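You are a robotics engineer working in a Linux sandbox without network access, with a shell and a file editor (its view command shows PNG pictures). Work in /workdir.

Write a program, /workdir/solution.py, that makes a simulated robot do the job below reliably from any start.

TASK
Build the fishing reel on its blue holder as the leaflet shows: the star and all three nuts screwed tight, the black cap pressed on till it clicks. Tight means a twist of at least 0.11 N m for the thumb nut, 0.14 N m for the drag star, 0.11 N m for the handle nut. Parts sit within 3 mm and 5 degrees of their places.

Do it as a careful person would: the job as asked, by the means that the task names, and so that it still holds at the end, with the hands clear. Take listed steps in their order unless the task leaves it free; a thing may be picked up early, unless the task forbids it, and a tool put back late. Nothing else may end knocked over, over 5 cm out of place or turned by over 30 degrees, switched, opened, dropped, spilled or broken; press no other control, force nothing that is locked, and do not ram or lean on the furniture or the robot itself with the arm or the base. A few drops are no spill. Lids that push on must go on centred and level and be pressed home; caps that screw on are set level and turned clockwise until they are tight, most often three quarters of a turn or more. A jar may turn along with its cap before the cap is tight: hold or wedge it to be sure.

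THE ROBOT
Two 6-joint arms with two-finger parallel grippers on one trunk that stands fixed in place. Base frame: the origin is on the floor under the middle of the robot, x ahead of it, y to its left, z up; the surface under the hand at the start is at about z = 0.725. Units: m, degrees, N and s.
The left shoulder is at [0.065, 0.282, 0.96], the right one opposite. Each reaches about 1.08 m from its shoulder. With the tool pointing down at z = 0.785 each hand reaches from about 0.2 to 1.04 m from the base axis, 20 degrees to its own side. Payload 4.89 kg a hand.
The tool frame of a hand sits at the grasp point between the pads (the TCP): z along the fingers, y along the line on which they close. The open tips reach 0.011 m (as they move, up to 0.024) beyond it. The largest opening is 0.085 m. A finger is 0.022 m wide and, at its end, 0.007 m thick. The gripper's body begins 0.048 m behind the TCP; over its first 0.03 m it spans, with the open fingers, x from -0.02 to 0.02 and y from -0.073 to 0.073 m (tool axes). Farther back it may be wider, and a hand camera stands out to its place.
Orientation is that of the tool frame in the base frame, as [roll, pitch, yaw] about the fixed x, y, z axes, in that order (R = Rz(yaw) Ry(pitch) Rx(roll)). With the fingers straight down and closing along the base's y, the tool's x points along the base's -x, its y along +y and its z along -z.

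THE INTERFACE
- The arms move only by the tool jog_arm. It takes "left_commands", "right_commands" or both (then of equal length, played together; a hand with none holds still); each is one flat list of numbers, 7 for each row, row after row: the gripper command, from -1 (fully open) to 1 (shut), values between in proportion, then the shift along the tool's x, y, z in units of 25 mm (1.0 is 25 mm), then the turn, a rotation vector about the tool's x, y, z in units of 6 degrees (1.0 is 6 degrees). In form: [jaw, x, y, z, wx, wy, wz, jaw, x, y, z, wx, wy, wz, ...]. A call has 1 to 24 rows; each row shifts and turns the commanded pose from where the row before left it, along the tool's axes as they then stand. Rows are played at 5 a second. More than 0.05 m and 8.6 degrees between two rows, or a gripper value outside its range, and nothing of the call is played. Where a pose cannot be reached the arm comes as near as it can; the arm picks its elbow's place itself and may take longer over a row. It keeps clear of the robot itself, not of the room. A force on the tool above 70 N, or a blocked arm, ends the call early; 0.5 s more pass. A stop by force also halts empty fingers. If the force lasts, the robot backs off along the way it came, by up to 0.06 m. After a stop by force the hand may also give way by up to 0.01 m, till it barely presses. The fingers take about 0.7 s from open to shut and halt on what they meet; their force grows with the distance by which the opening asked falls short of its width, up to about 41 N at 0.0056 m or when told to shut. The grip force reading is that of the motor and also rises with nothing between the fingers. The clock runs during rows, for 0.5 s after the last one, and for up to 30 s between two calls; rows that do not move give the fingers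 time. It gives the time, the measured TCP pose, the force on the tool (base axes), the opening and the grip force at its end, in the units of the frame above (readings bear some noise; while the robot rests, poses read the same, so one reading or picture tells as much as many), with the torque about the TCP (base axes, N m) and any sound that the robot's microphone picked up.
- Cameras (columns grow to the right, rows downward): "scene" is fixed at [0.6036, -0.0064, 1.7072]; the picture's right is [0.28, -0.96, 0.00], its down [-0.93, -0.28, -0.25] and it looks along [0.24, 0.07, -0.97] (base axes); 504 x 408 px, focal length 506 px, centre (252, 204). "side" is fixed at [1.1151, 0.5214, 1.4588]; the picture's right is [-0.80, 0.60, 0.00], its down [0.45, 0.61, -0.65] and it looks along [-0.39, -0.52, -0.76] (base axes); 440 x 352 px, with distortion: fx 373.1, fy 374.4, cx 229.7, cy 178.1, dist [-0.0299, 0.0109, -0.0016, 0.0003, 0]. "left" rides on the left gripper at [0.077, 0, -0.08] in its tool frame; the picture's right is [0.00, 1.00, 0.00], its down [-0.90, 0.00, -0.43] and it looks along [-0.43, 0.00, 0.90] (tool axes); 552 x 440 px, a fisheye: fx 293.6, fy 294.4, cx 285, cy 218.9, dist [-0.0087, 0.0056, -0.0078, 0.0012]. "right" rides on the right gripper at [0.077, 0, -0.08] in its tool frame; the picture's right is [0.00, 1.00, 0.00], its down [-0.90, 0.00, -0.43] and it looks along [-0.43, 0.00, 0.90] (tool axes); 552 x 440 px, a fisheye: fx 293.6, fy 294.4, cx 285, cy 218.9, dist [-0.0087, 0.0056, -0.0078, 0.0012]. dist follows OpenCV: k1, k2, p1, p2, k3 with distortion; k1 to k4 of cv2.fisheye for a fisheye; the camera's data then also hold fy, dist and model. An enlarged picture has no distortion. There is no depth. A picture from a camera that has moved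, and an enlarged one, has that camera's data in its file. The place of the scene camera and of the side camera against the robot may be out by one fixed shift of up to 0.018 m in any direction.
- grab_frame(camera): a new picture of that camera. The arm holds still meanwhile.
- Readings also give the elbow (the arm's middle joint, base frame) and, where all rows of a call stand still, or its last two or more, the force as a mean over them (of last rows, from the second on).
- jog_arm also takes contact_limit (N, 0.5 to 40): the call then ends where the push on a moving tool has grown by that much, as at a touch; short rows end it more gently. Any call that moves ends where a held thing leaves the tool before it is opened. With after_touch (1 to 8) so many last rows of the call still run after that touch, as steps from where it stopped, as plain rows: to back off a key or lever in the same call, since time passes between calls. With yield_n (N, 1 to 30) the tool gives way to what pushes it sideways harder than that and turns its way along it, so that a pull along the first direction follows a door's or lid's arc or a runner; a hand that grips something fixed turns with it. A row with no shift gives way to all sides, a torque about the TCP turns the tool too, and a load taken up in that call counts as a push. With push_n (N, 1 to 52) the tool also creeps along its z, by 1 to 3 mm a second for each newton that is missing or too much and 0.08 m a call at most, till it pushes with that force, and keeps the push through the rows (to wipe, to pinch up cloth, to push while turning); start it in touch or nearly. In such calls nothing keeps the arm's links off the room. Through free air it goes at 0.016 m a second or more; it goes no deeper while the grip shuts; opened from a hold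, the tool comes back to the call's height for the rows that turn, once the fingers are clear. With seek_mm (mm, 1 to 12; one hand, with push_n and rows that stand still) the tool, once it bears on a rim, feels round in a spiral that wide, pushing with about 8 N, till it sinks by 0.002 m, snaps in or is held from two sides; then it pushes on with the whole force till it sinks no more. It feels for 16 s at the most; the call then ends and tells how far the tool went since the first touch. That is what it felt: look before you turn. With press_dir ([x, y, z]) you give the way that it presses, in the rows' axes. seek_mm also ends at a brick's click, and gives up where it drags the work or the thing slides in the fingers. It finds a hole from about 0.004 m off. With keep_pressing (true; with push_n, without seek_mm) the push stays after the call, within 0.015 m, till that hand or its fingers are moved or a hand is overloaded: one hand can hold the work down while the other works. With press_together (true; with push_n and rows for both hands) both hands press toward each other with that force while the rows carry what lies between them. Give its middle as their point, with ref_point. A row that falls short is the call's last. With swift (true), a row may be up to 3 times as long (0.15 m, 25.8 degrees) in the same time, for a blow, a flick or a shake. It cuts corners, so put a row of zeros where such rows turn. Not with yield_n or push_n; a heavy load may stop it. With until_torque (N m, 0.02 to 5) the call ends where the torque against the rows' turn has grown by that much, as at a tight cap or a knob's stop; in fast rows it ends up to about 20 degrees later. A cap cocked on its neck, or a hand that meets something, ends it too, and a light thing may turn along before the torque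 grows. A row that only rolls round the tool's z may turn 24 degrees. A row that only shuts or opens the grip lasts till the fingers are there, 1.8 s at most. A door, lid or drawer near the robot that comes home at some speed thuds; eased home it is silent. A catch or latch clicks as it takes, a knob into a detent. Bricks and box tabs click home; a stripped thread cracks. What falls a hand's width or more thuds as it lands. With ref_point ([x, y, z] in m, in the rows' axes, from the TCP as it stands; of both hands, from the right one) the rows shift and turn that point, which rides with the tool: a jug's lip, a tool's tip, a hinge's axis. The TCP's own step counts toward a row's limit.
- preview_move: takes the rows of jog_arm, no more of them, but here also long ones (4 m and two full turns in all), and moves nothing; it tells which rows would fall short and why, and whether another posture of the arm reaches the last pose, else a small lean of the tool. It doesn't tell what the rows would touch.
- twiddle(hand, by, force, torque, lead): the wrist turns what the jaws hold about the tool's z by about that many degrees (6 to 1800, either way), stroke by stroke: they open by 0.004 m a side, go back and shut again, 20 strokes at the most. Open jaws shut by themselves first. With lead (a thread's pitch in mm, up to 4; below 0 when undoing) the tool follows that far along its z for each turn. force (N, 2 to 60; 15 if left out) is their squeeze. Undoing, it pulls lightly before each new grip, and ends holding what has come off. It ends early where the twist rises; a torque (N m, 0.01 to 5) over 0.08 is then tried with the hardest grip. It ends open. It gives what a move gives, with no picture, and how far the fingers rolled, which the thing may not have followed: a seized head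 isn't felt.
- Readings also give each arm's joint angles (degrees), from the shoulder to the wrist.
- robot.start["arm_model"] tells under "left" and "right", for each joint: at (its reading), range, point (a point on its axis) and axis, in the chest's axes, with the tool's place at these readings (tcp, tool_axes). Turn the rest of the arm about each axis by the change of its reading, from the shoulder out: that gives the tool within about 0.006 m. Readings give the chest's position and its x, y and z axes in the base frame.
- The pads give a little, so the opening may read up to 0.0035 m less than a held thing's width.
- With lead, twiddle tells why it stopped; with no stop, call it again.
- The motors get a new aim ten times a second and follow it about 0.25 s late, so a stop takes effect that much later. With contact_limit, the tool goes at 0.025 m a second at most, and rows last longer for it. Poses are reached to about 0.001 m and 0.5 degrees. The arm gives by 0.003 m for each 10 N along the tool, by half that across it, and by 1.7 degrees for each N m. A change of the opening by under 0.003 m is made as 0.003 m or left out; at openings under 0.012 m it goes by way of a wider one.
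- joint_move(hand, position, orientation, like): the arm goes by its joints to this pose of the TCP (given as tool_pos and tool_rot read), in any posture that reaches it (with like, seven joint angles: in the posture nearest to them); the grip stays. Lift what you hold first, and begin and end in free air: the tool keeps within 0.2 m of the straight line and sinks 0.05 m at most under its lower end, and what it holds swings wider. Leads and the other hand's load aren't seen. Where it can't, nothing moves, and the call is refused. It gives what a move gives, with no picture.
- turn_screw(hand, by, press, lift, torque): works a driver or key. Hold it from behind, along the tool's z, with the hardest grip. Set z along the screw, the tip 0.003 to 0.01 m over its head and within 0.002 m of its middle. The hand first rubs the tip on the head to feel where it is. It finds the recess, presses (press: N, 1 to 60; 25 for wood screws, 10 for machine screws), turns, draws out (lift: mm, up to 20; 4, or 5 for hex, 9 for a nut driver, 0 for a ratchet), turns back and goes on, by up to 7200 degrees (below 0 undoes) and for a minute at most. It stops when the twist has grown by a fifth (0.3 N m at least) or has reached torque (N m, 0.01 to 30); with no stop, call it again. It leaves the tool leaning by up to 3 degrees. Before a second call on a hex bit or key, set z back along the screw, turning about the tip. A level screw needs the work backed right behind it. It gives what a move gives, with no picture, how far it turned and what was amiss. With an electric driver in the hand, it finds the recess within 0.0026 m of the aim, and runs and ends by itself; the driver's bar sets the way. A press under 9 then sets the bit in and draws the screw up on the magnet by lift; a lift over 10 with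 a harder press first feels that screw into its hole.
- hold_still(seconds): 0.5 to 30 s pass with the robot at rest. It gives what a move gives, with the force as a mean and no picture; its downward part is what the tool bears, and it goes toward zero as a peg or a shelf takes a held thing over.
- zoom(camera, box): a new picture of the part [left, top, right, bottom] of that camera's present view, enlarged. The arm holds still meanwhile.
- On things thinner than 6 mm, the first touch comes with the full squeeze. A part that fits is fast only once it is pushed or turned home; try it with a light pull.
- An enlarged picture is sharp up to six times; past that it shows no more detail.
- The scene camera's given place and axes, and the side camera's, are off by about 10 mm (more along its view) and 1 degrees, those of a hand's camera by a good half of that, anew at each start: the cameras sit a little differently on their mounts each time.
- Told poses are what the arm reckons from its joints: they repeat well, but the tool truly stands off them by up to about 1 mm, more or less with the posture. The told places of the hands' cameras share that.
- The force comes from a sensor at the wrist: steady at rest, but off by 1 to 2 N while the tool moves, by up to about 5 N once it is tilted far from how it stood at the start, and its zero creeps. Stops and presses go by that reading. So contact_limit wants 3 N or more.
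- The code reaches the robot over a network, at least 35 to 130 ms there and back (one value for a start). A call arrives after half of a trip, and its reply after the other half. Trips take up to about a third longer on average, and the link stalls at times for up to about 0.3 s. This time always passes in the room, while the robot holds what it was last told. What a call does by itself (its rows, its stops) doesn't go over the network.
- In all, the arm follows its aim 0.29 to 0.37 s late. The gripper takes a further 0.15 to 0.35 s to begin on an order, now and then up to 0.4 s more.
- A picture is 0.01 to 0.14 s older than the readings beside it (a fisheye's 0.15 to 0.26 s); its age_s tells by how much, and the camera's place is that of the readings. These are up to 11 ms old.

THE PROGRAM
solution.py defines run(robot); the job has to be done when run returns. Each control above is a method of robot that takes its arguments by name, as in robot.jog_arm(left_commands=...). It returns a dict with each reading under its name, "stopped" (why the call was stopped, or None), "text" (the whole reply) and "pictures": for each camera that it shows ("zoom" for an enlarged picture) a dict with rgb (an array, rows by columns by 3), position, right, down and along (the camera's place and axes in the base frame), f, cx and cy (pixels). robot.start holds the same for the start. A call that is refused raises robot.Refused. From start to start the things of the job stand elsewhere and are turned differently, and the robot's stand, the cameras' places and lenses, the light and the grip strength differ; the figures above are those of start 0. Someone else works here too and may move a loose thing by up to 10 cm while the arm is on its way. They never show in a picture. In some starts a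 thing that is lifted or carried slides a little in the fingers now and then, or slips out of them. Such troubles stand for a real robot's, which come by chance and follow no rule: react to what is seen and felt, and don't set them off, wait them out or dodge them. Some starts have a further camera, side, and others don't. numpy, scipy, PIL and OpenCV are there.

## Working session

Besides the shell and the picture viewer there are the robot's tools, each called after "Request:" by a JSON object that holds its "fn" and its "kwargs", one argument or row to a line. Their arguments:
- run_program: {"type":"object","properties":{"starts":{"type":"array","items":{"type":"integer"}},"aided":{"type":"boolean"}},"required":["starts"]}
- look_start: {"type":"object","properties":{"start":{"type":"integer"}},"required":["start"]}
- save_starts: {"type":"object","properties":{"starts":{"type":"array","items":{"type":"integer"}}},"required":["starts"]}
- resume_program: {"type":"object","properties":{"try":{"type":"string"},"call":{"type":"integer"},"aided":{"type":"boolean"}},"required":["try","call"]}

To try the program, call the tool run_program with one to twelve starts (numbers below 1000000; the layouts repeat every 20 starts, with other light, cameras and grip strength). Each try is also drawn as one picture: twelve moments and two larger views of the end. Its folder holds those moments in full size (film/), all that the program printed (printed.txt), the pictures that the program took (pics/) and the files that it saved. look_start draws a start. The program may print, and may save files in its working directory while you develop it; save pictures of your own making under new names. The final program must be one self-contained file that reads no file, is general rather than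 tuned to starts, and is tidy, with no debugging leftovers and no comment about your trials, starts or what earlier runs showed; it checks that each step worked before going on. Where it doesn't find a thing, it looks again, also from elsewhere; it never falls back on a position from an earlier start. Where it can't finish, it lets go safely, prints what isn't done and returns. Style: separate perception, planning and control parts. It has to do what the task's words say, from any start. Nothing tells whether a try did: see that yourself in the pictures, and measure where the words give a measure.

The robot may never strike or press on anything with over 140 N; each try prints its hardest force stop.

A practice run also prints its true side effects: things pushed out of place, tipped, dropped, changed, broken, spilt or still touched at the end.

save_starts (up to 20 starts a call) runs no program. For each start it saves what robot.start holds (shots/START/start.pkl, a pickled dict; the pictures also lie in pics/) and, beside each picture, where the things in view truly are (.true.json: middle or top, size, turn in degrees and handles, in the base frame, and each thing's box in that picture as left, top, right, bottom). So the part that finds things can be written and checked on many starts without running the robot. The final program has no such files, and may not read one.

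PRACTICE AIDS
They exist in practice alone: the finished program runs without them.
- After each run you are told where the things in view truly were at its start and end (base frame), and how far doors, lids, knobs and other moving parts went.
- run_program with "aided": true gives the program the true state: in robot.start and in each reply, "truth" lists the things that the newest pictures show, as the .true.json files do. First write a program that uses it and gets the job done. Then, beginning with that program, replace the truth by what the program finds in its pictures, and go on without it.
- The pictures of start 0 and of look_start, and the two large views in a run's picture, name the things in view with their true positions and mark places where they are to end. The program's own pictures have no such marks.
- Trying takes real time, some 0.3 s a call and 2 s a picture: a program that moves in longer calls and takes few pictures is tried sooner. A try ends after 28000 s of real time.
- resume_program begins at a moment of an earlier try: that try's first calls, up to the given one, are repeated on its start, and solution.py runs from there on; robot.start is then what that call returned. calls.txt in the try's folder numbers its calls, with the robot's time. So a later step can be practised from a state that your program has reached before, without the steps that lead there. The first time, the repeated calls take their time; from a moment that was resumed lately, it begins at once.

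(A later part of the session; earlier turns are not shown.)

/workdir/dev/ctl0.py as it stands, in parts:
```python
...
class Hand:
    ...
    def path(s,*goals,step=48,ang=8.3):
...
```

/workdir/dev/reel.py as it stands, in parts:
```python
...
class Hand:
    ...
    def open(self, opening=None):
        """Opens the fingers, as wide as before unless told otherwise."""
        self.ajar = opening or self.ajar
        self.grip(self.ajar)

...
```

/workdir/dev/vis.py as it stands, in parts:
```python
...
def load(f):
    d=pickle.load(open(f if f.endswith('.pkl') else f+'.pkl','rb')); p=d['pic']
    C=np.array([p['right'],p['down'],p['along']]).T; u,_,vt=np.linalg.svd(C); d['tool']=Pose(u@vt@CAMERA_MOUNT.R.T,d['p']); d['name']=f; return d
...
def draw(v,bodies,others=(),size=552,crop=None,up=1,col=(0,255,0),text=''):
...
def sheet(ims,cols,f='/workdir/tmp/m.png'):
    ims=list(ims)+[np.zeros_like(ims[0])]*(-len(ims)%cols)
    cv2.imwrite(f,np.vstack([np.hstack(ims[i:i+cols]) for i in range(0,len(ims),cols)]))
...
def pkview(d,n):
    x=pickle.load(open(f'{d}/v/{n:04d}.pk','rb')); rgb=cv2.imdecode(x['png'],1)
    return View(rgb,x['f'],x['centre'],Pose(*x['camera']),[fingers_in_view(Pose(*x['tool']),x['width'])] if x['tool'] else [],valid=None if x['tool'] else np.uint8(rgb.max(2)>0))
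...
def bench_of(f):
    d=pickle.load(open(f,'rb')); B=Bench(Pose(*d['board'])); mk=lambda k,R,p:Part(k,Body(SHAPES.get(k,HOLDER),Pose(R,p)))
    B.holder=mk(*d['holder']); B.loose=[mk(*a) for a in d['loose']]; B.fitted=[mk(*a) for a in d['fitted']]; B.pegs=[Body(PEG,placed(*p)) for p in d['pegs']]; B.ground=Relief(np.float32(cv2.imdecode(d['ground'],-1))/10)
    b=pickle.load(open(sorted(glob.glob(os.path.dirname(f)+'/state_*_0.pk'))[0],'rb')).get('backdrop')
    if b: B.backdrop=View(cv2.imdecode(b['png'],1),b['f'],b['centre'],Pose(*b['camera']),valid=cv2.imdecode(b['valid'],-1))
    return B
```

```bash
cd /workdir/src; cat 40_survey.py 45_bench.py 37_anyhow.py 35_track.py
```

```text
def top_view(view, image, corner, size, step=1.0):
    """An image of a view as laid on the level of a pose; rows run along the pose's x and columns along its y."""
    cells = np.float32(rectangle(0, 100, 0, 100))
    onto = cv2.getPerspectiveTransform(np.float32(view.project(corner(at_height(step * cells, 0.0)))), cells[:, ::-1].copy())
    return cv2.warpPerspective(image, onto, size[::-1])


def find_holder(view, around, span):
    """The holder's rough place: a red disc in a blue square."""
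    rgb, valid = (top_view(view, image, placed(*(around[:2] - span), BOARD_Z + 18), (int(span),) * 2, 2.0)
                  for image in (view.rgb, view.valid))
    valid = valid > 0
    r, g, b = np.moveaxis(np.log(np.float32(rgb) + 8), -1, 0)
    radius = 2.0 * np.hypot(*np.mgrid[-32:33, -32:33])
    red, blue = (np.maximum(0, cv2.filter2D(valid * (tint - np.median(tint[valid])), -1, area / area.sum())) for tint, area in
                 ((r - g, radius < 38), (b - (r + g) / 2, (radius > 42) & (radius < 56))))
    score = red * blue
    return placed(*(around[:2] - span + 2.0 * np.array(np.unravel_index(score.argmax(), score.shape))), BOARD_Z)


def fit_holder(view, rough):
    """The holder's pose as one view has it, starting from a rough place."""
    body = Body(HOLDER, rough)
    body = search([view], body, [], (18, 18, 24), 3.0)[1]
    body = search([view], body, [], (3, 3, 5), 0.7)[1]
    for slack in (2.0, 0.9):
        support, body = refine([view], body, [], (10, 10, 10, 1.5, 1.5, 3.0), slack=slack)
    return support, body.pose


def fit_camera(view, board):
    """The true pose of a camera that looks down on the whole board."""
    rough = Body(Shape(BOARD.blocks + NEST.blocks + HOLDER.blocks[:3]), find_holder(view, board.pose.p, 120.0))
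    fits = [search([view], rough.at(rough.pose @ placed(yaw=yaw)), [], (15, 15, 42), 3.0) for yaw in np.arange(-2, 2.1, 0.5)]
    body = max(fits, key=lambda fit: fit[0])[1]
    for slack in (4.0, 2.0, 0.9):
        support, body = refine([view], body, [], (20, 20, 20, 1.0, 1.0, 2.0), slack=slack)
    return support, board.pose @ body.pose.inverse() @ view.camera


def silhouette(view, bodies, margin=0.0):
    """The pixels that some bodies cover."""
    mask = np.zeros(view.valid.shape, np.uint8)
    for body in bodies:
        for b in body.shape.blocks:
            corners = body.pose(np.r_[at_height(b.outline, b.low), at_height(b.outline, b.high)])
            outline = cv2.convexHull(np.int32(np.clip(view.project(corners), -9999, 9999)))
            cv2.fillConvexPoly(mask, outline, 1)
            if margin:
                cv2.polylines(mask, [outline], True, 1, min(200, 1 + int(2 * margin * view.scale(body.middle))))
    return mask > 0


class Survey:
    """Searches one view of the table, by colour first and then by edges."""

    def __init__(self, view, board):
        self.view, self.board = view, board
        self.scale = view.f / np.linalg.norm(view.camera.p - view.on_level(view.centre, BOARD_Z))
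        self.tones = np.log(cv2.GaussianBlur(np.float32(view.rgb), (0, 0), 1.0) + 6)
        wood = silhouette(view, [board]) & ~silhouette(view, view.hand) & (view.valid > 0)
        r, g, b = np.moveaxis(self.tones - np.median(self.tones[wood], 0), -1, 0)
        self.paint, least = np.zeros_like(view.valid), np.full_like(g, np.inf)
        for number, (u, v, w) in enumerate(PAINTS.values()):
            miss = (r - g - u) ** 2 + (b - g - v) ** 2 + 0.09 * (g - w) ** 2
            self.paint[miss < least], least = number, np.minimum(miss, least)
        self.plain = (self.paint < 2) & (least < 0.04) & (view.valid > 0)

    def tint(self, shares):
        return np.float32([shares.get(name, 0.0) for name in PAINTS])[self.paint] * self.view.valid

    def clutter(self, bodies):
        """The cells of a relief that other things take up around the board, or that are out of sight."""
        free = self.plain | silhouette(self.view, [self.board, *bodies], 2.0)
        taken = 1 - top_view(self.view, np.uint8(free), placed(*Relief.ORIGIN, TABLE_Z), Relief.SIZE)
        for operation, size in ((cv2.MORPH_OPEN, 5), (cv2.MORPH_CLOSE, 9), (cv2.MORPH_OPEN, 17)):
            taken = cv2.morphologyEx(taken, operation, np.ones((size, size)))
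        return taken > 0

    def pegs(self, bodies):
        """Small things that stand on the board."""
        free = silhouette(self.view, [self.board]) & ~silhouette(self.view, bodies, 1.0) & (self.view.valid > 0)
        free = cv2.erode(np.float32(free), np.ones((5, 5)))
        warmth = free * (self.tones @ np.float32([2, -1, -1]))
        fine, coarse = (cv2.GaussianBlur(warmth, (0, 0), mm * self.scale) / (cv2.GaussianBlur(free, (0, 0), mm * self.scale) + 1e-3)
                        for mm in (1.1, 5.0))
        contrast = (fine - coarse) * cv2.erode(free, np.ones((3, 3)))
        peaks = (contrast == cv2.dilate(contrast, np.ones((int(9 * self.scale),) * 2))) & (contrast > 0.15)
        return [Body(PEG, placed(*p[:2], BOARD_Z)) for p in self.view.on_level(np.argwhere(peaks)[:, ::-1], BOARD_Z + 6)]

    def large_things(self):
        """The pixels of whatever is wider than any part."""
        taken = cv2.resize(np.uint8(~self.plain), None, fx=0.25 / self.scale, fy=0.25 / self.scale, interpolation=cv2.INTER_AREA)
        taken = cv2.morphologyEx(taken, cv2.MORPH_CLOSE, disc(1))
        taken = cv2.dilate(cv2.erode(taken, disc(13), borderValue=1), disc(14))
        return cv2.resize(taken, self.plain.shape[::-1], interpolation=cv2.INTER_NEAREST) > 0

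    def changes(self, earlier):
        """The pixels that are not as in an earlier view from the same place."""
        rgb, known = earlier.laid_on(self.view)
        difference = self.tones - np.log(cv2.GaussianBlur(np.float32(rgb), (0, 0), 1.0) + 6)
        changed = np.uint8((np.abs(difference - np.median(difference[known], 0)).max(2) > 0.18) | ~known)
        return cv2.morphologyEx(changed, cv2.MORPH_OPEN, disc(2)) > 0

    def spots(self, tint, kind, count):
        """The pixels at which patches of a colour and of about a part's size stand out most."""
        shrink = min(1.0, 12 / (np.ptp(SHAPES[kind].corners[:, 1]) * self.scale))
        small = cv2.resize(tint, None, fx=shrink, fy=shrink, interpolation=cv2.INTER_AREA)
        score = cv2.GaussianBlur(small, (0, 0), 3.5) - 1.5 * cv2.GaussianBlur(small, (0, 0), 8.0)
        peaks = np.argwhere((score == cv2.dilate(score, np.ones((7, 7)))) & (score > 0.015))
        return (peaks[np.argsort(-score[tuple(peaks.T)])[:count], ::-1] + 0.5) / shrink - 0.5

    def likeness(self, body, tint, covered):
        """How well a body's outline holds a patch of its colour, with nothing but board and table around it."""
        inside, rim, around = (silhouette(self.view, [body], margin) & ~covered & (self.view.valid > 0) for margin in (0, 1, 4))
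        around &= ~rim
        return tint[inside].sum() / (inside.sum() + 40) - 0.6 * (~self.plain[around]).sum() / (around.sum() + 40)

    def fit_at(self, kind, pixel, ground, others):
        """The fits of a standing part around a pixel."""
        shape, view, fits = SHAPES[kind], self.view, []
        perch = PERCHES.get(kind, 0.0)
        level = min(BOARD_Z, ground.under(view.on_level(pixel, BOARD_Z + shape.centre[2]))[0])
        span, step = 0.9 * shape.radius, max(0.8, shape.radius / 18)
        for pose in at_all_headings(kind, [Pose()]):
            centre = pose(shape.centre)
            body = Body(shape, pose.shifted(view.on_level(pixel, level + centre[2])[0] - centre))
            fits.append(search([view], body, others, (span, span, 0), step))
        for _, body in sorted(fits, key=lambda fit: -fit[0])[:3]:
            lying = [body] + [dropped(body, ground, bias) for bias in 4 * FACES[:36:9]]
            for i, body in enumerate(lying):
                if all(angle_between(body.pose, other.pose) > 2 for other in lying[:i]):
                    if body.pose.tilt < 1 and body.pose.p[2] > BOARD_Z - 1:
                        body = body.at(body.pose.raised(perch))
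                    body = search([view], body, others, (7, 7, 0), 0.8)[1]
                    yield refine([view], body, others, (3, 3, 0.2, 0.3, 0.3, 5), slack=1.5)

    def find(self, kinds, ground, others):
        """Standing parts of the given kinds, one for each entry where it is seen."""
        missing, found = list(kinds), []
        aside = self.large_things()
        for least in (0.45, 0.36, 0.28):
            known = others + [part.body for part in found]
            covered, fits = silhouette(self.view, known + self.view.hand, 0.8), []
            for kind in set(missing):
                tint = self.tint(COLOURS[kind]) * ~covered
                for pixel in self.spots(tint * ~aside, kind, 8 if SHAPES[kind].radius < 20 else 5):
                    near = [b for b in known if np.linalg.norm(self.view.project(b.middle) - pixel) < 140 * self.scale]
                    for support, body in self.fit_at(kind, pixel, ground, near):
                        fits.append((support * self.likeness(body, tint, covered) - 0.04 * (body.pose.tilt > 30), kind, body))
            for score, kind, body in sorted(fits, key=lambda fit: -fit[0]):
                if score > least and kind in missing and covered[silhouette(self.view, [body])].mean() < 0.6:
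                    missing.remove(kind)
                    found.append(Part(kind, body))
                    covered |= silhouette(self.view, [body])
        return found


@dataclass(eq=False)
class Part:
    """A thing of the job; `shunned` holds tool poses in which taking it has failed."""
    kind: str
    body: Body
    shunned: list = field(default_factory=list)


class Bench:
    """What is known about the table: the board, the holder, and the loose and the fitted parts."""

    def __init__(self, pose):
        self.board, self.nest = Body(BOARD, pose), Body(NEST, pose)
        self.holder = Part("holder", Body(HOLDER, pose))
        self.loose, self.fitted, self.pegs = [], [], []
        self.backdrop = None
        self.lay_ground(np.zeros(Relief.SIZE, bool))

    def lay_ground(self, clutter):
        """The table with the board, low clutter beside that, and the leaflet leaning back behind it."""
        corner = Relief.ORIGIN - self.board.pose.p[:2]
        x, y = np.ix_(*(first + np.arange(count) for first, count in zip(corner, Relief.SIZE)))
        (near, right, _), (far, left, _) = BOARD.corners.min(0), BOARD.corners.max(0)
        beside = (y < right) | (y > left)
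        behind = cv2.dilate(np.uint8(clutter & (x > far) & (np.abs(y) < left + 30)), np.ones((1, 41))).cumsum(0, np.float32)
        heights = TABLE_Z + np.minimum(14 + 1.5 * behind, 260) * (behind > 0)
        heights[clutter & beside & (heights < TABLE_Z + 60)] = TABLE_Z + 60
        heights[(x > near) & (x < far) & ~beside] = BOARD_Z
        self.ground = Relief(heights).with_bodies([self.nest])

    @property
    def reel(self):
        return [self.holder, *self.fitted]

    def bodies(self, without=None):
        return [part.body for part in self.reel + self.loose if part is not without]

    def relief(self, without=None):
        return self.ground.with_bodies(self.bodies(without) + self.pegs)

    def missing(self):
        """The kinds of the parts that are neither fitted nor known to lie somewhere."""
        kinds = [step.kind for step in LEAFLET[len(self.fitted):]]
        for part in self.loose:
            kinds.remove(part.kind)
        return kinds

    def add(self, part):
        """Takes in a loose part, with the peg that it is perched on; what seemed pegs in its place were not."""
        pose = part.body.pose
        self.loose.append(part)
        self.pegs = [peg for peg in self.pegs if not part.body.hides(peg.pose.p[None], peg.pose.p + 200 * UP, 3.0)[0]]
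        if part.kind in PERCHES and pose.tilt < 3 and BOARD_Z + 2 < pose.p[2] < BOARD_Z + 12:
            self.pegs.append(Body(PEG, placed(*pose.p[:2], BOARD_Z)))

    def survey(self, view):
        """Finds everything around the holder in a view of the whole board."""
        survey = Survey(view, self.board)
        found = survey.find(self.missing(), self.ground, self.bodies() + [self.nest])
        known = self.bodies() + [part.body for part in found]
        self.lay_ground(survey.clutter(known))
        self.pegs = survey.pegs(known + [self.nest])
        for part in found:
            self.add(part)
        bare = view.valid * ~silhouette(view, [part.body for part in self.loose], 2.0)
        self.backdrop = View(view.rgb, view.f, view.centre, view.camera, valid=bare)

    def forget_strays(self, survey):
        """Keeps only those loose parts that a view shows where they were."""
        for part in list(self.loose):
            others = self.bodies(part)
            support, body = refine([survey.view], part.body, others, (1.0, 1.0, 0.2, 0.3, 0.3, 2.0))
            if support * survey.likeness(body, survey.tint(COLOURS[part.kind]), silhouette(survey.view, others)) < 0.15:
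                self.loose.remove(part)

    def unexplained(self, survey):
        """The pixels that are neither of a known thing nor of a large one."""
        return ~survey.large_things() & ~silhouette(survey.view, self.bodies() + [self.nest], 2.0)

    def suspects(self, kind, survey, worth_a_look):
        """Points of the table, the board or the reel on which something of a part's colour lies."""
        view, relief, tint = survey.view, self.relief().without_posts(), survey.tint(COLOURS[kind])
        alike = [part.body for part in self.fitted + self.loose if COLOURS[part.kind].keys() & COLOURS[kind].keys()]
        for pixel in survey.spots(tint * worth_a_look * ~silhouette(view, alike + view.hand, 1.5), kind, 5):
            ray = np.concatenate([view.on_level(pixel, z) for z in np.arange(BOARD_Z + 170, TABLE_Z, -2.0)])
            x, y, _ = point = ray[np.argmax(ray[:, 2] - relief.under(ray) < 2 + 0.6 * SHAPES[kind].radius)]
            if self.ground.under(point) < BOARD_Z + 20:
                yield np.array([x, y, relief.under(point)])

    def around(self, point, without):
        """The bodies that may hide a part near a point, or that it cannot be inside."""
        near = [body for body in self.bodies(without) if np.linalg.norm((body.middle - point)[:2]) < 150]
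        return near + [self.nest, self.board.at(self.board.pose.raised(-2.0))]

    def relief_before(self, part):
        """The relief that a part's neighbours and the reel will have by its step."""
        last = max(number for number, step in enumerate(LEAFLET) if step.kind == part.kind)
        built = [Body(SHAPES[step.kind], self.holder.body.pose @ placed(*step.at, step.seat)) for step in LEAFLET[:last]]
        return self.relief(part).with_bodies(built)

    def move_reel(self, holder_pose):
        change = holder_pose @ self.holder.body.pose.inverse()
        for part in self.reel:
            part.body = part.body.at(change @ part.body.pose)

    def base_of(self, step):
        return next((part for part in self.reel if part.kind == step.onto), self.holder)

    def seat(self, step):
        """Where a step's part belongs."""
        base = self.base_of(step)
        level = next((s.seat for s in LEAFLET if s.kind == base.kind), 0.0)
        x, y, _ = base.body.pose((*step.at, step.seat - level))
        return placed(x, y, BOARD_Z + step.seat, base.body.pose.yaw)

    def in_place(self, part, step):
        """Whether a part sits on its shaft, as low as it gets by itself."""
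        pose, seat = part.body.pose, self.seat(step)
        astray = wrap(pose.yaw - seat.yaw, 1e-3 if step.twist else PERIODS.get(part.kind, 1e-3))
        return (np.linalg.norm((pose.p - seat.p)[:2]) < 3.5 and -2.5 < pose.p[2] - seat.p[2] < step.proud + 2.5
                and pose.tilt < 5.0 and abs(astray) < 3.5)

    def measure_reel(self, views, step):
        base = self.base_of(step)
        support, holder = track(views, self.holder.body, self.bodies(self.holder), (1.5, 1.5, 0.7, 0.1, 0.1, 1.0), (5, 5, 0))
        self.move_reel(holder.pose)
        if base is not self.holder:
            base.body = refine(views, base.body, self.bodies(base), (0.5, 0.5, 0.3, 0.15, 0.15, 0.5))[1]
        return support


@lru_cache(maxsize=None)
def ways_to_lie(kind):
    """The poses in which a part rests on a level top, each at one heading."""
    shape, level = SHAPES[kind], Relief(np.zeros((1, 1)))
    tipped = [turn((1, 0, 0), 178.0)] + [turn((1, 0, 0), 88.0) @ turn(UP, a) for a in np.arange(0, PERIODS.get(kind, 1), 45.0)]
    over, *lying = (dropped(Body(shape, Pose(R)), level).pose for R in tipped)
    lowest = min(pose(shape.centre)[2] for pose in lying)
    return [Pose()] + [pose for pose in lying if pose(shape.centre)[2] < lowest + 0.5] + [over] * (kind not in REVERSIBLE)


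def at_all_headings(kind, poses):
    step = np.clip(220 / SHAPES[kind].radius, 5.0, 15.0)
    return [placed(yaw=yaw) @ pose for pose in poses
            for yaw in np.arange(0, PERIODS.get(kind, 1) if abs(pose.R[2, 2]) > 0.998 else 360, step)]


def all_ways_up(kind):
    """Orientations of a part, so that any other is near to one of them."""
    twists = np.arange(0, PERIODS.get(kind, 1), max(15, PERIODS.get(kind, 1) / 12))
    return [Pose(Rotation.from_euler("ZYZ", (heading, tilt, twist), degrees=True).as_matrix())
            for tilt in range(0, 91 if kind in REVERSIBLE else 181, 18)
            for heading in np.arange(0, 360, 360 / max(1, round(20 * np.sin(np.radians(tilt))))) for twist in twists]


def turned_by(kind, a, b):
    """The angle between two poses of a part, as far as it can be seen."""
    return angle_between(a, b) if kind in PERIODS else (a.inverse() @ b).tilt


def narrow_down(views, kind, bodies, others, spans, step):
    """The few likeliest of many guesses, moved in ever finer steps; those that may not rise stay level."""
    for count, angle in ((20, 9.0), (12, 4.5), (8, 0.0)):
        kept = []
        for _, body in sorted((search(views, body, [], spans, step, lenient=True) for body in bodies), key=lambda fit: -fit[0]):
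            if (len(kept) < count and all(turned_by(kind, body.pose, other.pose) > 11 for other in kept)
                    and body.share_inside(others, step) < 0.05):
                kept.append(body)
        bodies = kept + [nudged(body, np.r_[0, 0, 0, sign * angle * axis])
                         for body in kept for axis in (body.pose.R.T if spans[2] else [UP]) for sign in (1, -1)]
        step = max(step / 2, 0.6)
        spans = 2.1 * step * np.sign(spans)
    return kept


def fit_anyhow(views, kind, foot, others, span):
    """Fits a part that lies any way up, within a span around a point of what bears it."""
    shape = SHAPES[kind]
    step = shape.radius / 9 + 0.2

    def guesses(poses, rise):
        bodies = (Body(shape, pose) for pose in poses)
        bodies = (body.at(body.pose.shifted(foot - (*body.middle[:2], body.corners[:, 2].min()))) for body in bodies)
        return narrow_down(views, kind, bodies, others, (span, span, rise), step)

    def judged(body, doubt, bonus=0.0):
        for slack in (0.7 + shape.radius / 15, 0.9):
            support, body = refine(views, body, others, doubt, slack=slack)
        support *= body.share_inside(others, 1.5) < 0.05
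        return (support + bonus - 0.3) * sum(len(c.points) for c in contours(views, body, others)), support, body

    def best(fits):
        return max(fits, key=lambda fit: fit[0], default=(-np.inf, 0.0, Body(shape, placed(*foot))))

    fit = best(judged(body, LEANING) for body in guesses(all_ways_up(kind), 5.1 * step))
    for size in (1.0, 0.5, 1.0):
        moves = size * np.kron(np.diag([min(step, 4.0), 20.0]), fit[2].pose.R.T)
        fit = best([fit] + [judged(nudged(fit[2], by), LEANING) for by in np.r_[moves, -moves]])
    resting = [search(views, body, others, (1.0, 1.0, 1.5), 0.5, lenient=True)[1]
               for body in guesses(at_all_headings(kind, ways_to_lie(kind)), 0.0)]
    return best([fit] + [judged(body, (3, 3, 0.8, 0.4, 0.4, 8), 0.05) for body in resting])[1:]


RESTING = (2.0, 2.0, 0.8, 0.25, 0.25, 3.0)     # doubts about a part that stands where it is expected
LEANING = (4.0, 4.0, 4.0, 8.0, 8.0, 8.0)


def track(views, body, others, doubt, spans):
    """Fits a body near where it is expected; farther off or tilted only where that fits clearly better."""
    near = refine(views, body, others, doubt)
    found = search(views, body, others, spans, step=max(0.5, np.prod(np.add(spans, 0.5)) ** (1 / 3) / 9))[1]
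    level = refine(views, found, others, doubt)
    askew = refine(views, found, others, (*np.multiply(doubt[:3], 2), 4.0, 4.0, 5.0), slack=1.5)
    return max((near, 0.0), (level, 0.04), (askew, 0.09), key=lambda fit: fit[0][0] - fit[1])[0]


def fit_mount(sightings, holder):
    """The camera's mount and the holder's pose, from pairs of a tool pose and the holder's pose in the camera."""
    marks = np.array([(x, y, 15.0) for x in (-42, 42) for y in (-42, 42)] + [(*at, 100.0) for at in STUDS])

    def unpack(x):
        mount = CAMERA_MOUNT @ Pose(Rotation.from_rotvec(x[3:6], degrees=True).as_matrix(), x[:3])
        return mount, nudged(holder, x[6:]).pose

    def misses(x):
        mount, pose = unpack(x)
        found = [x / (8, 8, 10, 1, 1, 1, 20, 20, 20, 0.15, 0.15, 5), [(pose.p[2] - BOARD_Z) / 0.7]]
        for tool, seen in sightings:
            rays, miss = unit(seen(marks)), ((tool @ mount).inverse() @ pose)(marks) - seen(marks)
            found.append((miss - 0.8 * rays * np.sum(miss * rays, 1, keepdims=True)).ravel() / 0.3)
        return np.concatenate(found)

    best = least_squares(misses, np.zeros(12), loss="soft_l1")
    return *unpack(best.x), 0.3 * np.sqrt(np.mean(best.fun[13:] ** 2))
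```

```bash
cd /workdir/dev; cat vis.py | head -80; cat t_sv2.py; sed -n 57p ../runs/022_start81/log.txt; grep "## survey" ../runs/022_start90/log.txt; ls ../runs/022_start81/v | head -30
```

```text
import sys,pickle,glob,os,time; sys.path.insert(0,'/workdir/dev')
from reel import *
np.set_printoptions(suppress=True,precision=2,linewidth=200)
NAME={'braid spool':'spool','drive plate':'plate','pinion':'pinion','ratchet wheel':'ratchet','main gear':'gear','carbon washer':'carbon washer','steel washer':'steel washer','spacer sleeve':'sleeve','side cover':'cover','crank handle':'crank','thumb nut':'thumb nut','spool cap':'cap','drag star':'star'}
def load(f):
    d=pickle.load(open(f if f.endswith('.pkl') else f+'.pkl','rb')); p=d['pic']
    C=np.array([p['right'],p['down'],p['along']]).T; u,_,vt=np.linalg.svd(C); d['tool']=Pose(u@vt@CAMERA_MOUNT.R.T,d['p']); d['name']=f; return d
def view(d,M=CAMERA_MOUNT):
    p=d['pic']; return View(p['rgb'],p['f'],(p['cx'],p['cy']),d['tool']@M,[fingers_in_view(d['tool'],d['width'])])
def truth(tr):
    tr=tr['things'] if isinstance(tr,dict) else tr or []; out=[]
    for t in tr:
        k=NAME[t['name']]; T=placed(t['centre'][0]*1e3,t['centre'][1]*1e3,t['foot_top_z'][0]*1e3,t['yaw']+90)
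        if k in('plate','cover'): T=T@placed(0,3.5,0)
        out.append((k,T,t))
    return out
def draw(v,bodies,others=(),size=552,crop=None,up=1,col=(0,255,0),text=''):
    im=np.ascontiguousarray(v.rgb[...,::-1]); o=np.zeros(2)
    if crop is not None:
        c=v.project(crop[0]); h=crop[1]*v.scale(crop[0])/2; s=size/(2*h); o=c-h
    else: s=size/max(im.shape[:2])
    im=cv2.warpAffine(im,np.array([[s,0,-o[0]*s],[0,s,-o[1]*s]]),(size,size),flags=cv2.INTER_CUBIC)
    for b in bodies:
        c=Contour(v,b,[x for x in list(others)+list(bodies) if x is not b])
        for u in (c.pixels-o)*s: cv2.circle(im,(int(u[0]*16),int(u[1]*16)),14,col,-1,cv2.LINE_AA,4)
    im=np.ascontiguousarray(im[::-1,::-1]); cv2.putText(im,text,(3,14),0,0.5,(0,255,255),1); return im
def sheet(ims,cols,f='/workdir/tmp/m.png'):
    ims=list(ims)+[np.zeros_like(ims[0])]*(-len(ims)%cols)
    cv2.imwrite(f,np.vstack([np.hstack(ims[i:i+cols]) for i in range(0,len(ims),cols)]))
def delta(q): return CAMERA_MOUNT@Pose(Rotation.from_rotvec(q[3:6]/1e3).as_matrix(),q[:3])
def washer_mount(run,side,verbose=False):
    f=f'{run}/mount_{side}.pk'
    if os.path.exists(f) and not verbose: return delta(pickle.load(open(f,'rb')))
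    ds=[load(f'{run}/c_{side}_{i}') for i in range(5)]
    W=min((T for k,T,_ in truth(ds[0]['truth']) if k=='carbon washer'),key=lambda T:T.p[1]).p; W=np.array([*np.round(W[:2]/2)*2,745.0])
    q=np.zeros(6)
    for it in range(2):
        obs=[]
        for d in ds:
            v=view(d,delta(q)); b=Body(SHAPES['carbon washer'],placed(*W))
            if it==0: s,b=search([v],b,[],np.c_[grid(14,14,step=0.5),np.zeros(57*57)]); s,b=refine([v],b,[],[5,5,5,.01,.01,.01],slack=1.5)
            s,b=refine([v],b,[],[5,5,5,.01,.01,.01]); obs.append((d,v.camera.inverse()(b.pose.p),s))
        def res(x):
            r=[x[:3]/8,x[3:6]/15,(x[6:]-W)/[2,2,0.5]]
            for d,c,s in obs:
                e=(d['tool']@delta(x)).inverse()(x[6:])-c; n=unit(c); r+=[(e-n*(e@n))/0.2,[e@n/0.8]]
            return np.concatenate(r)
        o=least_squares(res,np.r_[q,W]); q=o.x[:6]
    if verbose: print(run[-8:],side,q,'W',o.x[6:]-W,'rms',np.sqrt(np.mean(o.fun[9:]**2)).round(2),np.array([s for _,_,s in obs]))
    pickle.dump(q,open(f,'wb')); return delta(q)
def loadv(f):
    d=pickle.load(open(f,'rb')); rgb=cv2.imdecode(d['png'],1); cam=Pose(*d['camera'])
    hand=[fingers_in_view(Pose(*d['tool']),d['width'])] if d['tool'] is not None else []
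    v=View(rgb,d['f'],d['centre'],cam,hand,valid=np.uint8(rgb.any(2)) if d['side']=='scene' else None); v.n=int(os.path.basename(f)[:4]); v.side=d['side']
    if hand: v.tool=Pose(*d['tool'])
    return v
def scan016(s):
    run=f'/workdir/runs/016_start{s}'; v=loadv(sorted(glob.glob(run+'/v/*.pk'))[0]); tr=[(k,Pose(R,p),t) for k,R,p,t in pickle.load(open(run+'/truth.pk','rb'))]
    H=pickle.load(open(run+'/mount_left.pk','rb'))[3]; return v,tr,placed(*(np.round((H[:2]-(790,0))/50)*50+(790,0)),737)
S016=(20,21,23,25,27,28,31,34,36,126)
def pkview(d,n):
    x=pickle.load(open(f'{d}/v/{n:04d}.pk','rb')); rgb=cv2.imdecode(x['png'],1)
    return View(rgb,x['f'],x['centre'],Pose(*x['camera']),[fingers_in_view(Pose(*x['tool']),x['width'])] if x['tool'] else [],valid=None if x['tool'] else np.uint8(rgb.max(2)>0))
def pks(f):
    f=open(f,'rb'); out=[]
    while True:
        try: out.append(pickle.load(f))
        except EOFError: return out
def bench_of(f):
    d=pickle.load(open(f,'rb')); B=Bench(Pose(*d['board'])); mk=lambda k,R,p:Part(k,Body(SHAPES.get(k,HOLDER),Pose(R,p)))
    B.holder=mk(*d['holder']); B.loose=[mk(*a) for a in d['loose']]; B.fitted=[mk(*a) for a in d['fitted']]; B.pegs=[Body(PEG,placed(*p)) for p in d['pegs']]; B.ground=Relief(np.float32(cv2.imdecode(d['ground'],-1))/10)
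    b=pickle.load(open(sorted(glob.glob(os.path.dirname(f)+'/state_*_0.pk'))[0],'rb')).get('backdrop')
    if b: B.backdrop=View(cv2.imdecode(b['png'],1),b['f'],b['centre'],Pose(*b['camera']),valid=cv2.imdecode(b['valid'],-1))
    return B
from vis import *
import multiprocessing as mp; cv2.setNumThreads(1)
def one(d):
    f=sorted(glob.glob(d+'/state_*_0.pk'))[0]; O=bench_of(f); v=O.backdrop; n=int(os.path.basename(f).split('_')[1]); w=pkview(d,max(int(os.path.basename(x)[:4]) for x in glob.glob(d+'/v/*.pk') if int(os.path.basename(x)[:4])<=n)); w.camera=v.camera
    B=Bench(O.board.pose); t=time.process_time(); B.survey(w)
    return d[-2:],B.missing(),[(p.kind,p.body.pose.p.round(),round(p.body.pose.tilt)) for p in B.loose if not any(q.kind==p.kind and np.linalg.norm(q.body.pose.p-p.body.pose.p)<3 for q in O.loose)],len(B.pegs),len(O.pegs),round(time.process_time()-t)
with mp.Pool(2) as P: print(*P.map(one,sys.argv[1:],1),sep='\n')
## survey [('gear', 760.0, 255.0, 742.0, 0), ('carbon washer', 679.0, 270.0, 745.0, 0), ('carbon washer', 680.0, 208.0, 745.0, 0), ('steel washer', 680.0, 146.0, 745.0, 0), ('steel washer', 680.0, 84.0, 745.0, 0), ('spool', 855.0, 125.0, 737.0, 0), ('cap', 714.0, -206.0, 737.0, 0), ('ratchet', 760.0, 180.0, 742.0, 0), ('crank', 877.0, -292.0, 737.0, 0), ('cover', 849.0, -128.0, 737.0, 0), ('pinion', 882.0, -61.0, 737.0, 0), ('plate', 850.0, 245.0, 747.0, 0), ('star', 761.0, -206.0, 741.0, 0), ('thumb nut', 871.0, -1.0, 737.0, 0), ('thumb nut', 663.0, -176.0, 737.0, 0), ('handle nut', 763.0, 76.0, 737.0, 0)] missing ['sleeve']
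## survey [('carbon washer', 681.0, 209.0, 745.0, 0), ('carbon washer', 681.0, 271.0, 745.0, 0), ('plate', 851.0, 246.0, 747.0, 0), ('steel washer', 681.0, 85.0, 745.0, 0), ('steel washer', 681.0, 147.0, 745.0, 0), ('spool', 811.0, 102.0, 737.0, 0), ('sleeve', 721.0, 88.0, 737.0, 0), ('crank', 882.0, -297.0, 737.0, 0), ('cap', 760.0, -125.0, 737.0, 0), ('pinion', 740.0, -81.0, 737.0, 0), ('gear', 761.0, 255.0, 742.0, 0), ('ratchet', 761.0, 181.0, 742.0, 0), ('star', 760.0, -205.0, 741.0, 0), ('handle nut', 678.0, -150.0, 737.0, 0), ('cover', 878.0, -131.0, 737.0, 0), ('thumb nut', 736.0, 141.0, 737.0, 0)] missing ['thumb nut']
0007.pk
0010.pk
0013.pk
0016.pk
0019.pk
0021.pk
0024.pk
0029.pk
0032.pk
0034.pk
0036.pk
0039.pk
0041.pk
0043.pk
0056.pk
0068.pk
0072.pk
0074.pk
0078.pk
0081.pk
0085.pk
0088.pk
0096.pk
0100.pk
0111.pk
0113.pk
0116.pk
0118.pk
0126.pk
0130.pk
```

```bash
cd /workdir/dev; python3 - <<'E'
from vis import *
ims=[]
for d,n,pts in (('../runs/022_start81',56,[(866,-1,745),(689,-58,743),(663,-176,743)]),('../runs/022_start90',None,[(863,-4,745),(735,140,743),(720,87,745)])):
    B=bench_of(sorted(glob.glob(d+'/state_*_0.pk'))[0]); 
    ns=[int(os.path.basename(x)[:4]) for x in sorted(glob.glob(d+'/v/*.pk'))]
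    n=[k for k in ns if pickle.load(open(f'{d}/v/{k:04d}.pk','rb'))['side']=='scene'][0]
    v=pkview(d,n); v.camera=B.backdrop.camera
    for p in pts: ims.append(draw(v,[],size=330,crop=(np.array(p,float),90)))
d='../runs/022_start81'
for n in (85,88,96): ims.append(draw(pkview(d,n),[],size=330))
sheet(ims,3)
E
sed -n 87,104p ../runs/022_start81/log.txt | cut -c1-220
```

```text
## DO 0 spool call 81 real 184
  82 t118 +11s r jog1 p[870.0 -151.5 848.8] r[179.7 -0.2 179.9] F[0.0 0.2 -0.2] T[-0.04 0.0 0.0] w24.8 g0 
  83 t121 +3s r jog12 p[875.3 0.8 845.8] r[-177.5 1.4 -99.9] F[-0.6 0.1 -0.2] T[-0.04 -0.1 0.01] w24.8 g0 
  84 t122 +1s r jog1 p[875.4 0.5 846.0] r[-177.5 1.4 -100.0] F[-0.1 -0.1 -0.5] T[0.0 -0.01 0.01] w24.8 g0 
  85 zoom right
  86 t126 +4s r jog18 p[874.5 0.1 800.5] r[177.3 1.9 139.5] F[-0.5 0.6 0.0] T[-0.09 -0.08 0.0] w24.8 g0 
  87 t127 +1s r jog1 p[874.5 0.2 800.5] r[177.3 1.8 139.6] F[-0.5 0.4 0.3] T[-0.06 -0.09 0.0] w24.8 g0 
  88 zoom right
     track thumb nut views[85, 88] s=0.56 at [866.2   -0.85 744.06] yaw -0.4 tilt 0.1 moved [-4.31  0.62  7.06] 0.1 cpu 0.2
  89 t131 +4s r jog8 p[866.7 -0.5 792.9] r[179.9 -0.1 179.7] F[-0.5 0.2 0.4] T[-0.04 -0.08 0.01] w24.8 g0 
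  90 t132 +1s r jog1 p[866.7 -0.5 792.7] r[179.9 -0.1 179.7] F[-0.8 0.4 0.4] T[-0.07 -0.12 0.01] w24.8 g0 
  91 t133 +1s r jog2 p[865.8 -1.2 793.6] r[179.9 0.0 179.7] F[-0.4 0.5 0.2] T[-0.07 -0.06 -0.01] w24.8 g0 
  92 t134 +1s r jog2 p[865.7 -1.2 790.6] r[179.9 -0.1 179.7] F[0.2 0.3 -0.3] T[-0.06 0.01 -0.01] w24.8 g0 
  93 t135 +1s r jog2 p[865.9 -1.2 787.3] r[179.9 -0.1 179.7] F[-0.3 0.0 -0.1] T[0.0 -0.04 0.01] w24.8 g0 
  94 t137 +1s r jog4 p[866.6 -1.4 771.9] r[179.9 -0.1 179.7] F[-0.3 0.3 0.6] T[-0.04 -0.04 0.0] w24.8 g0 {'contact_limit': 6.0}
  95 t138 +2s r jog1 p[866.6 -1.2 771.2] r[179.9 -0.1 179.7] F[-0.7 0.1 0.2] T[-0.02 -0.09 0.01] w16.1 g24 
  96 zoom right
     track thumb nut views[96] s=0.00 at [866.2   -0.85 744.06] yaw -0.4 tilt 0.1 moved [0. 0. 0.] 0.0 cpu 0.0
```

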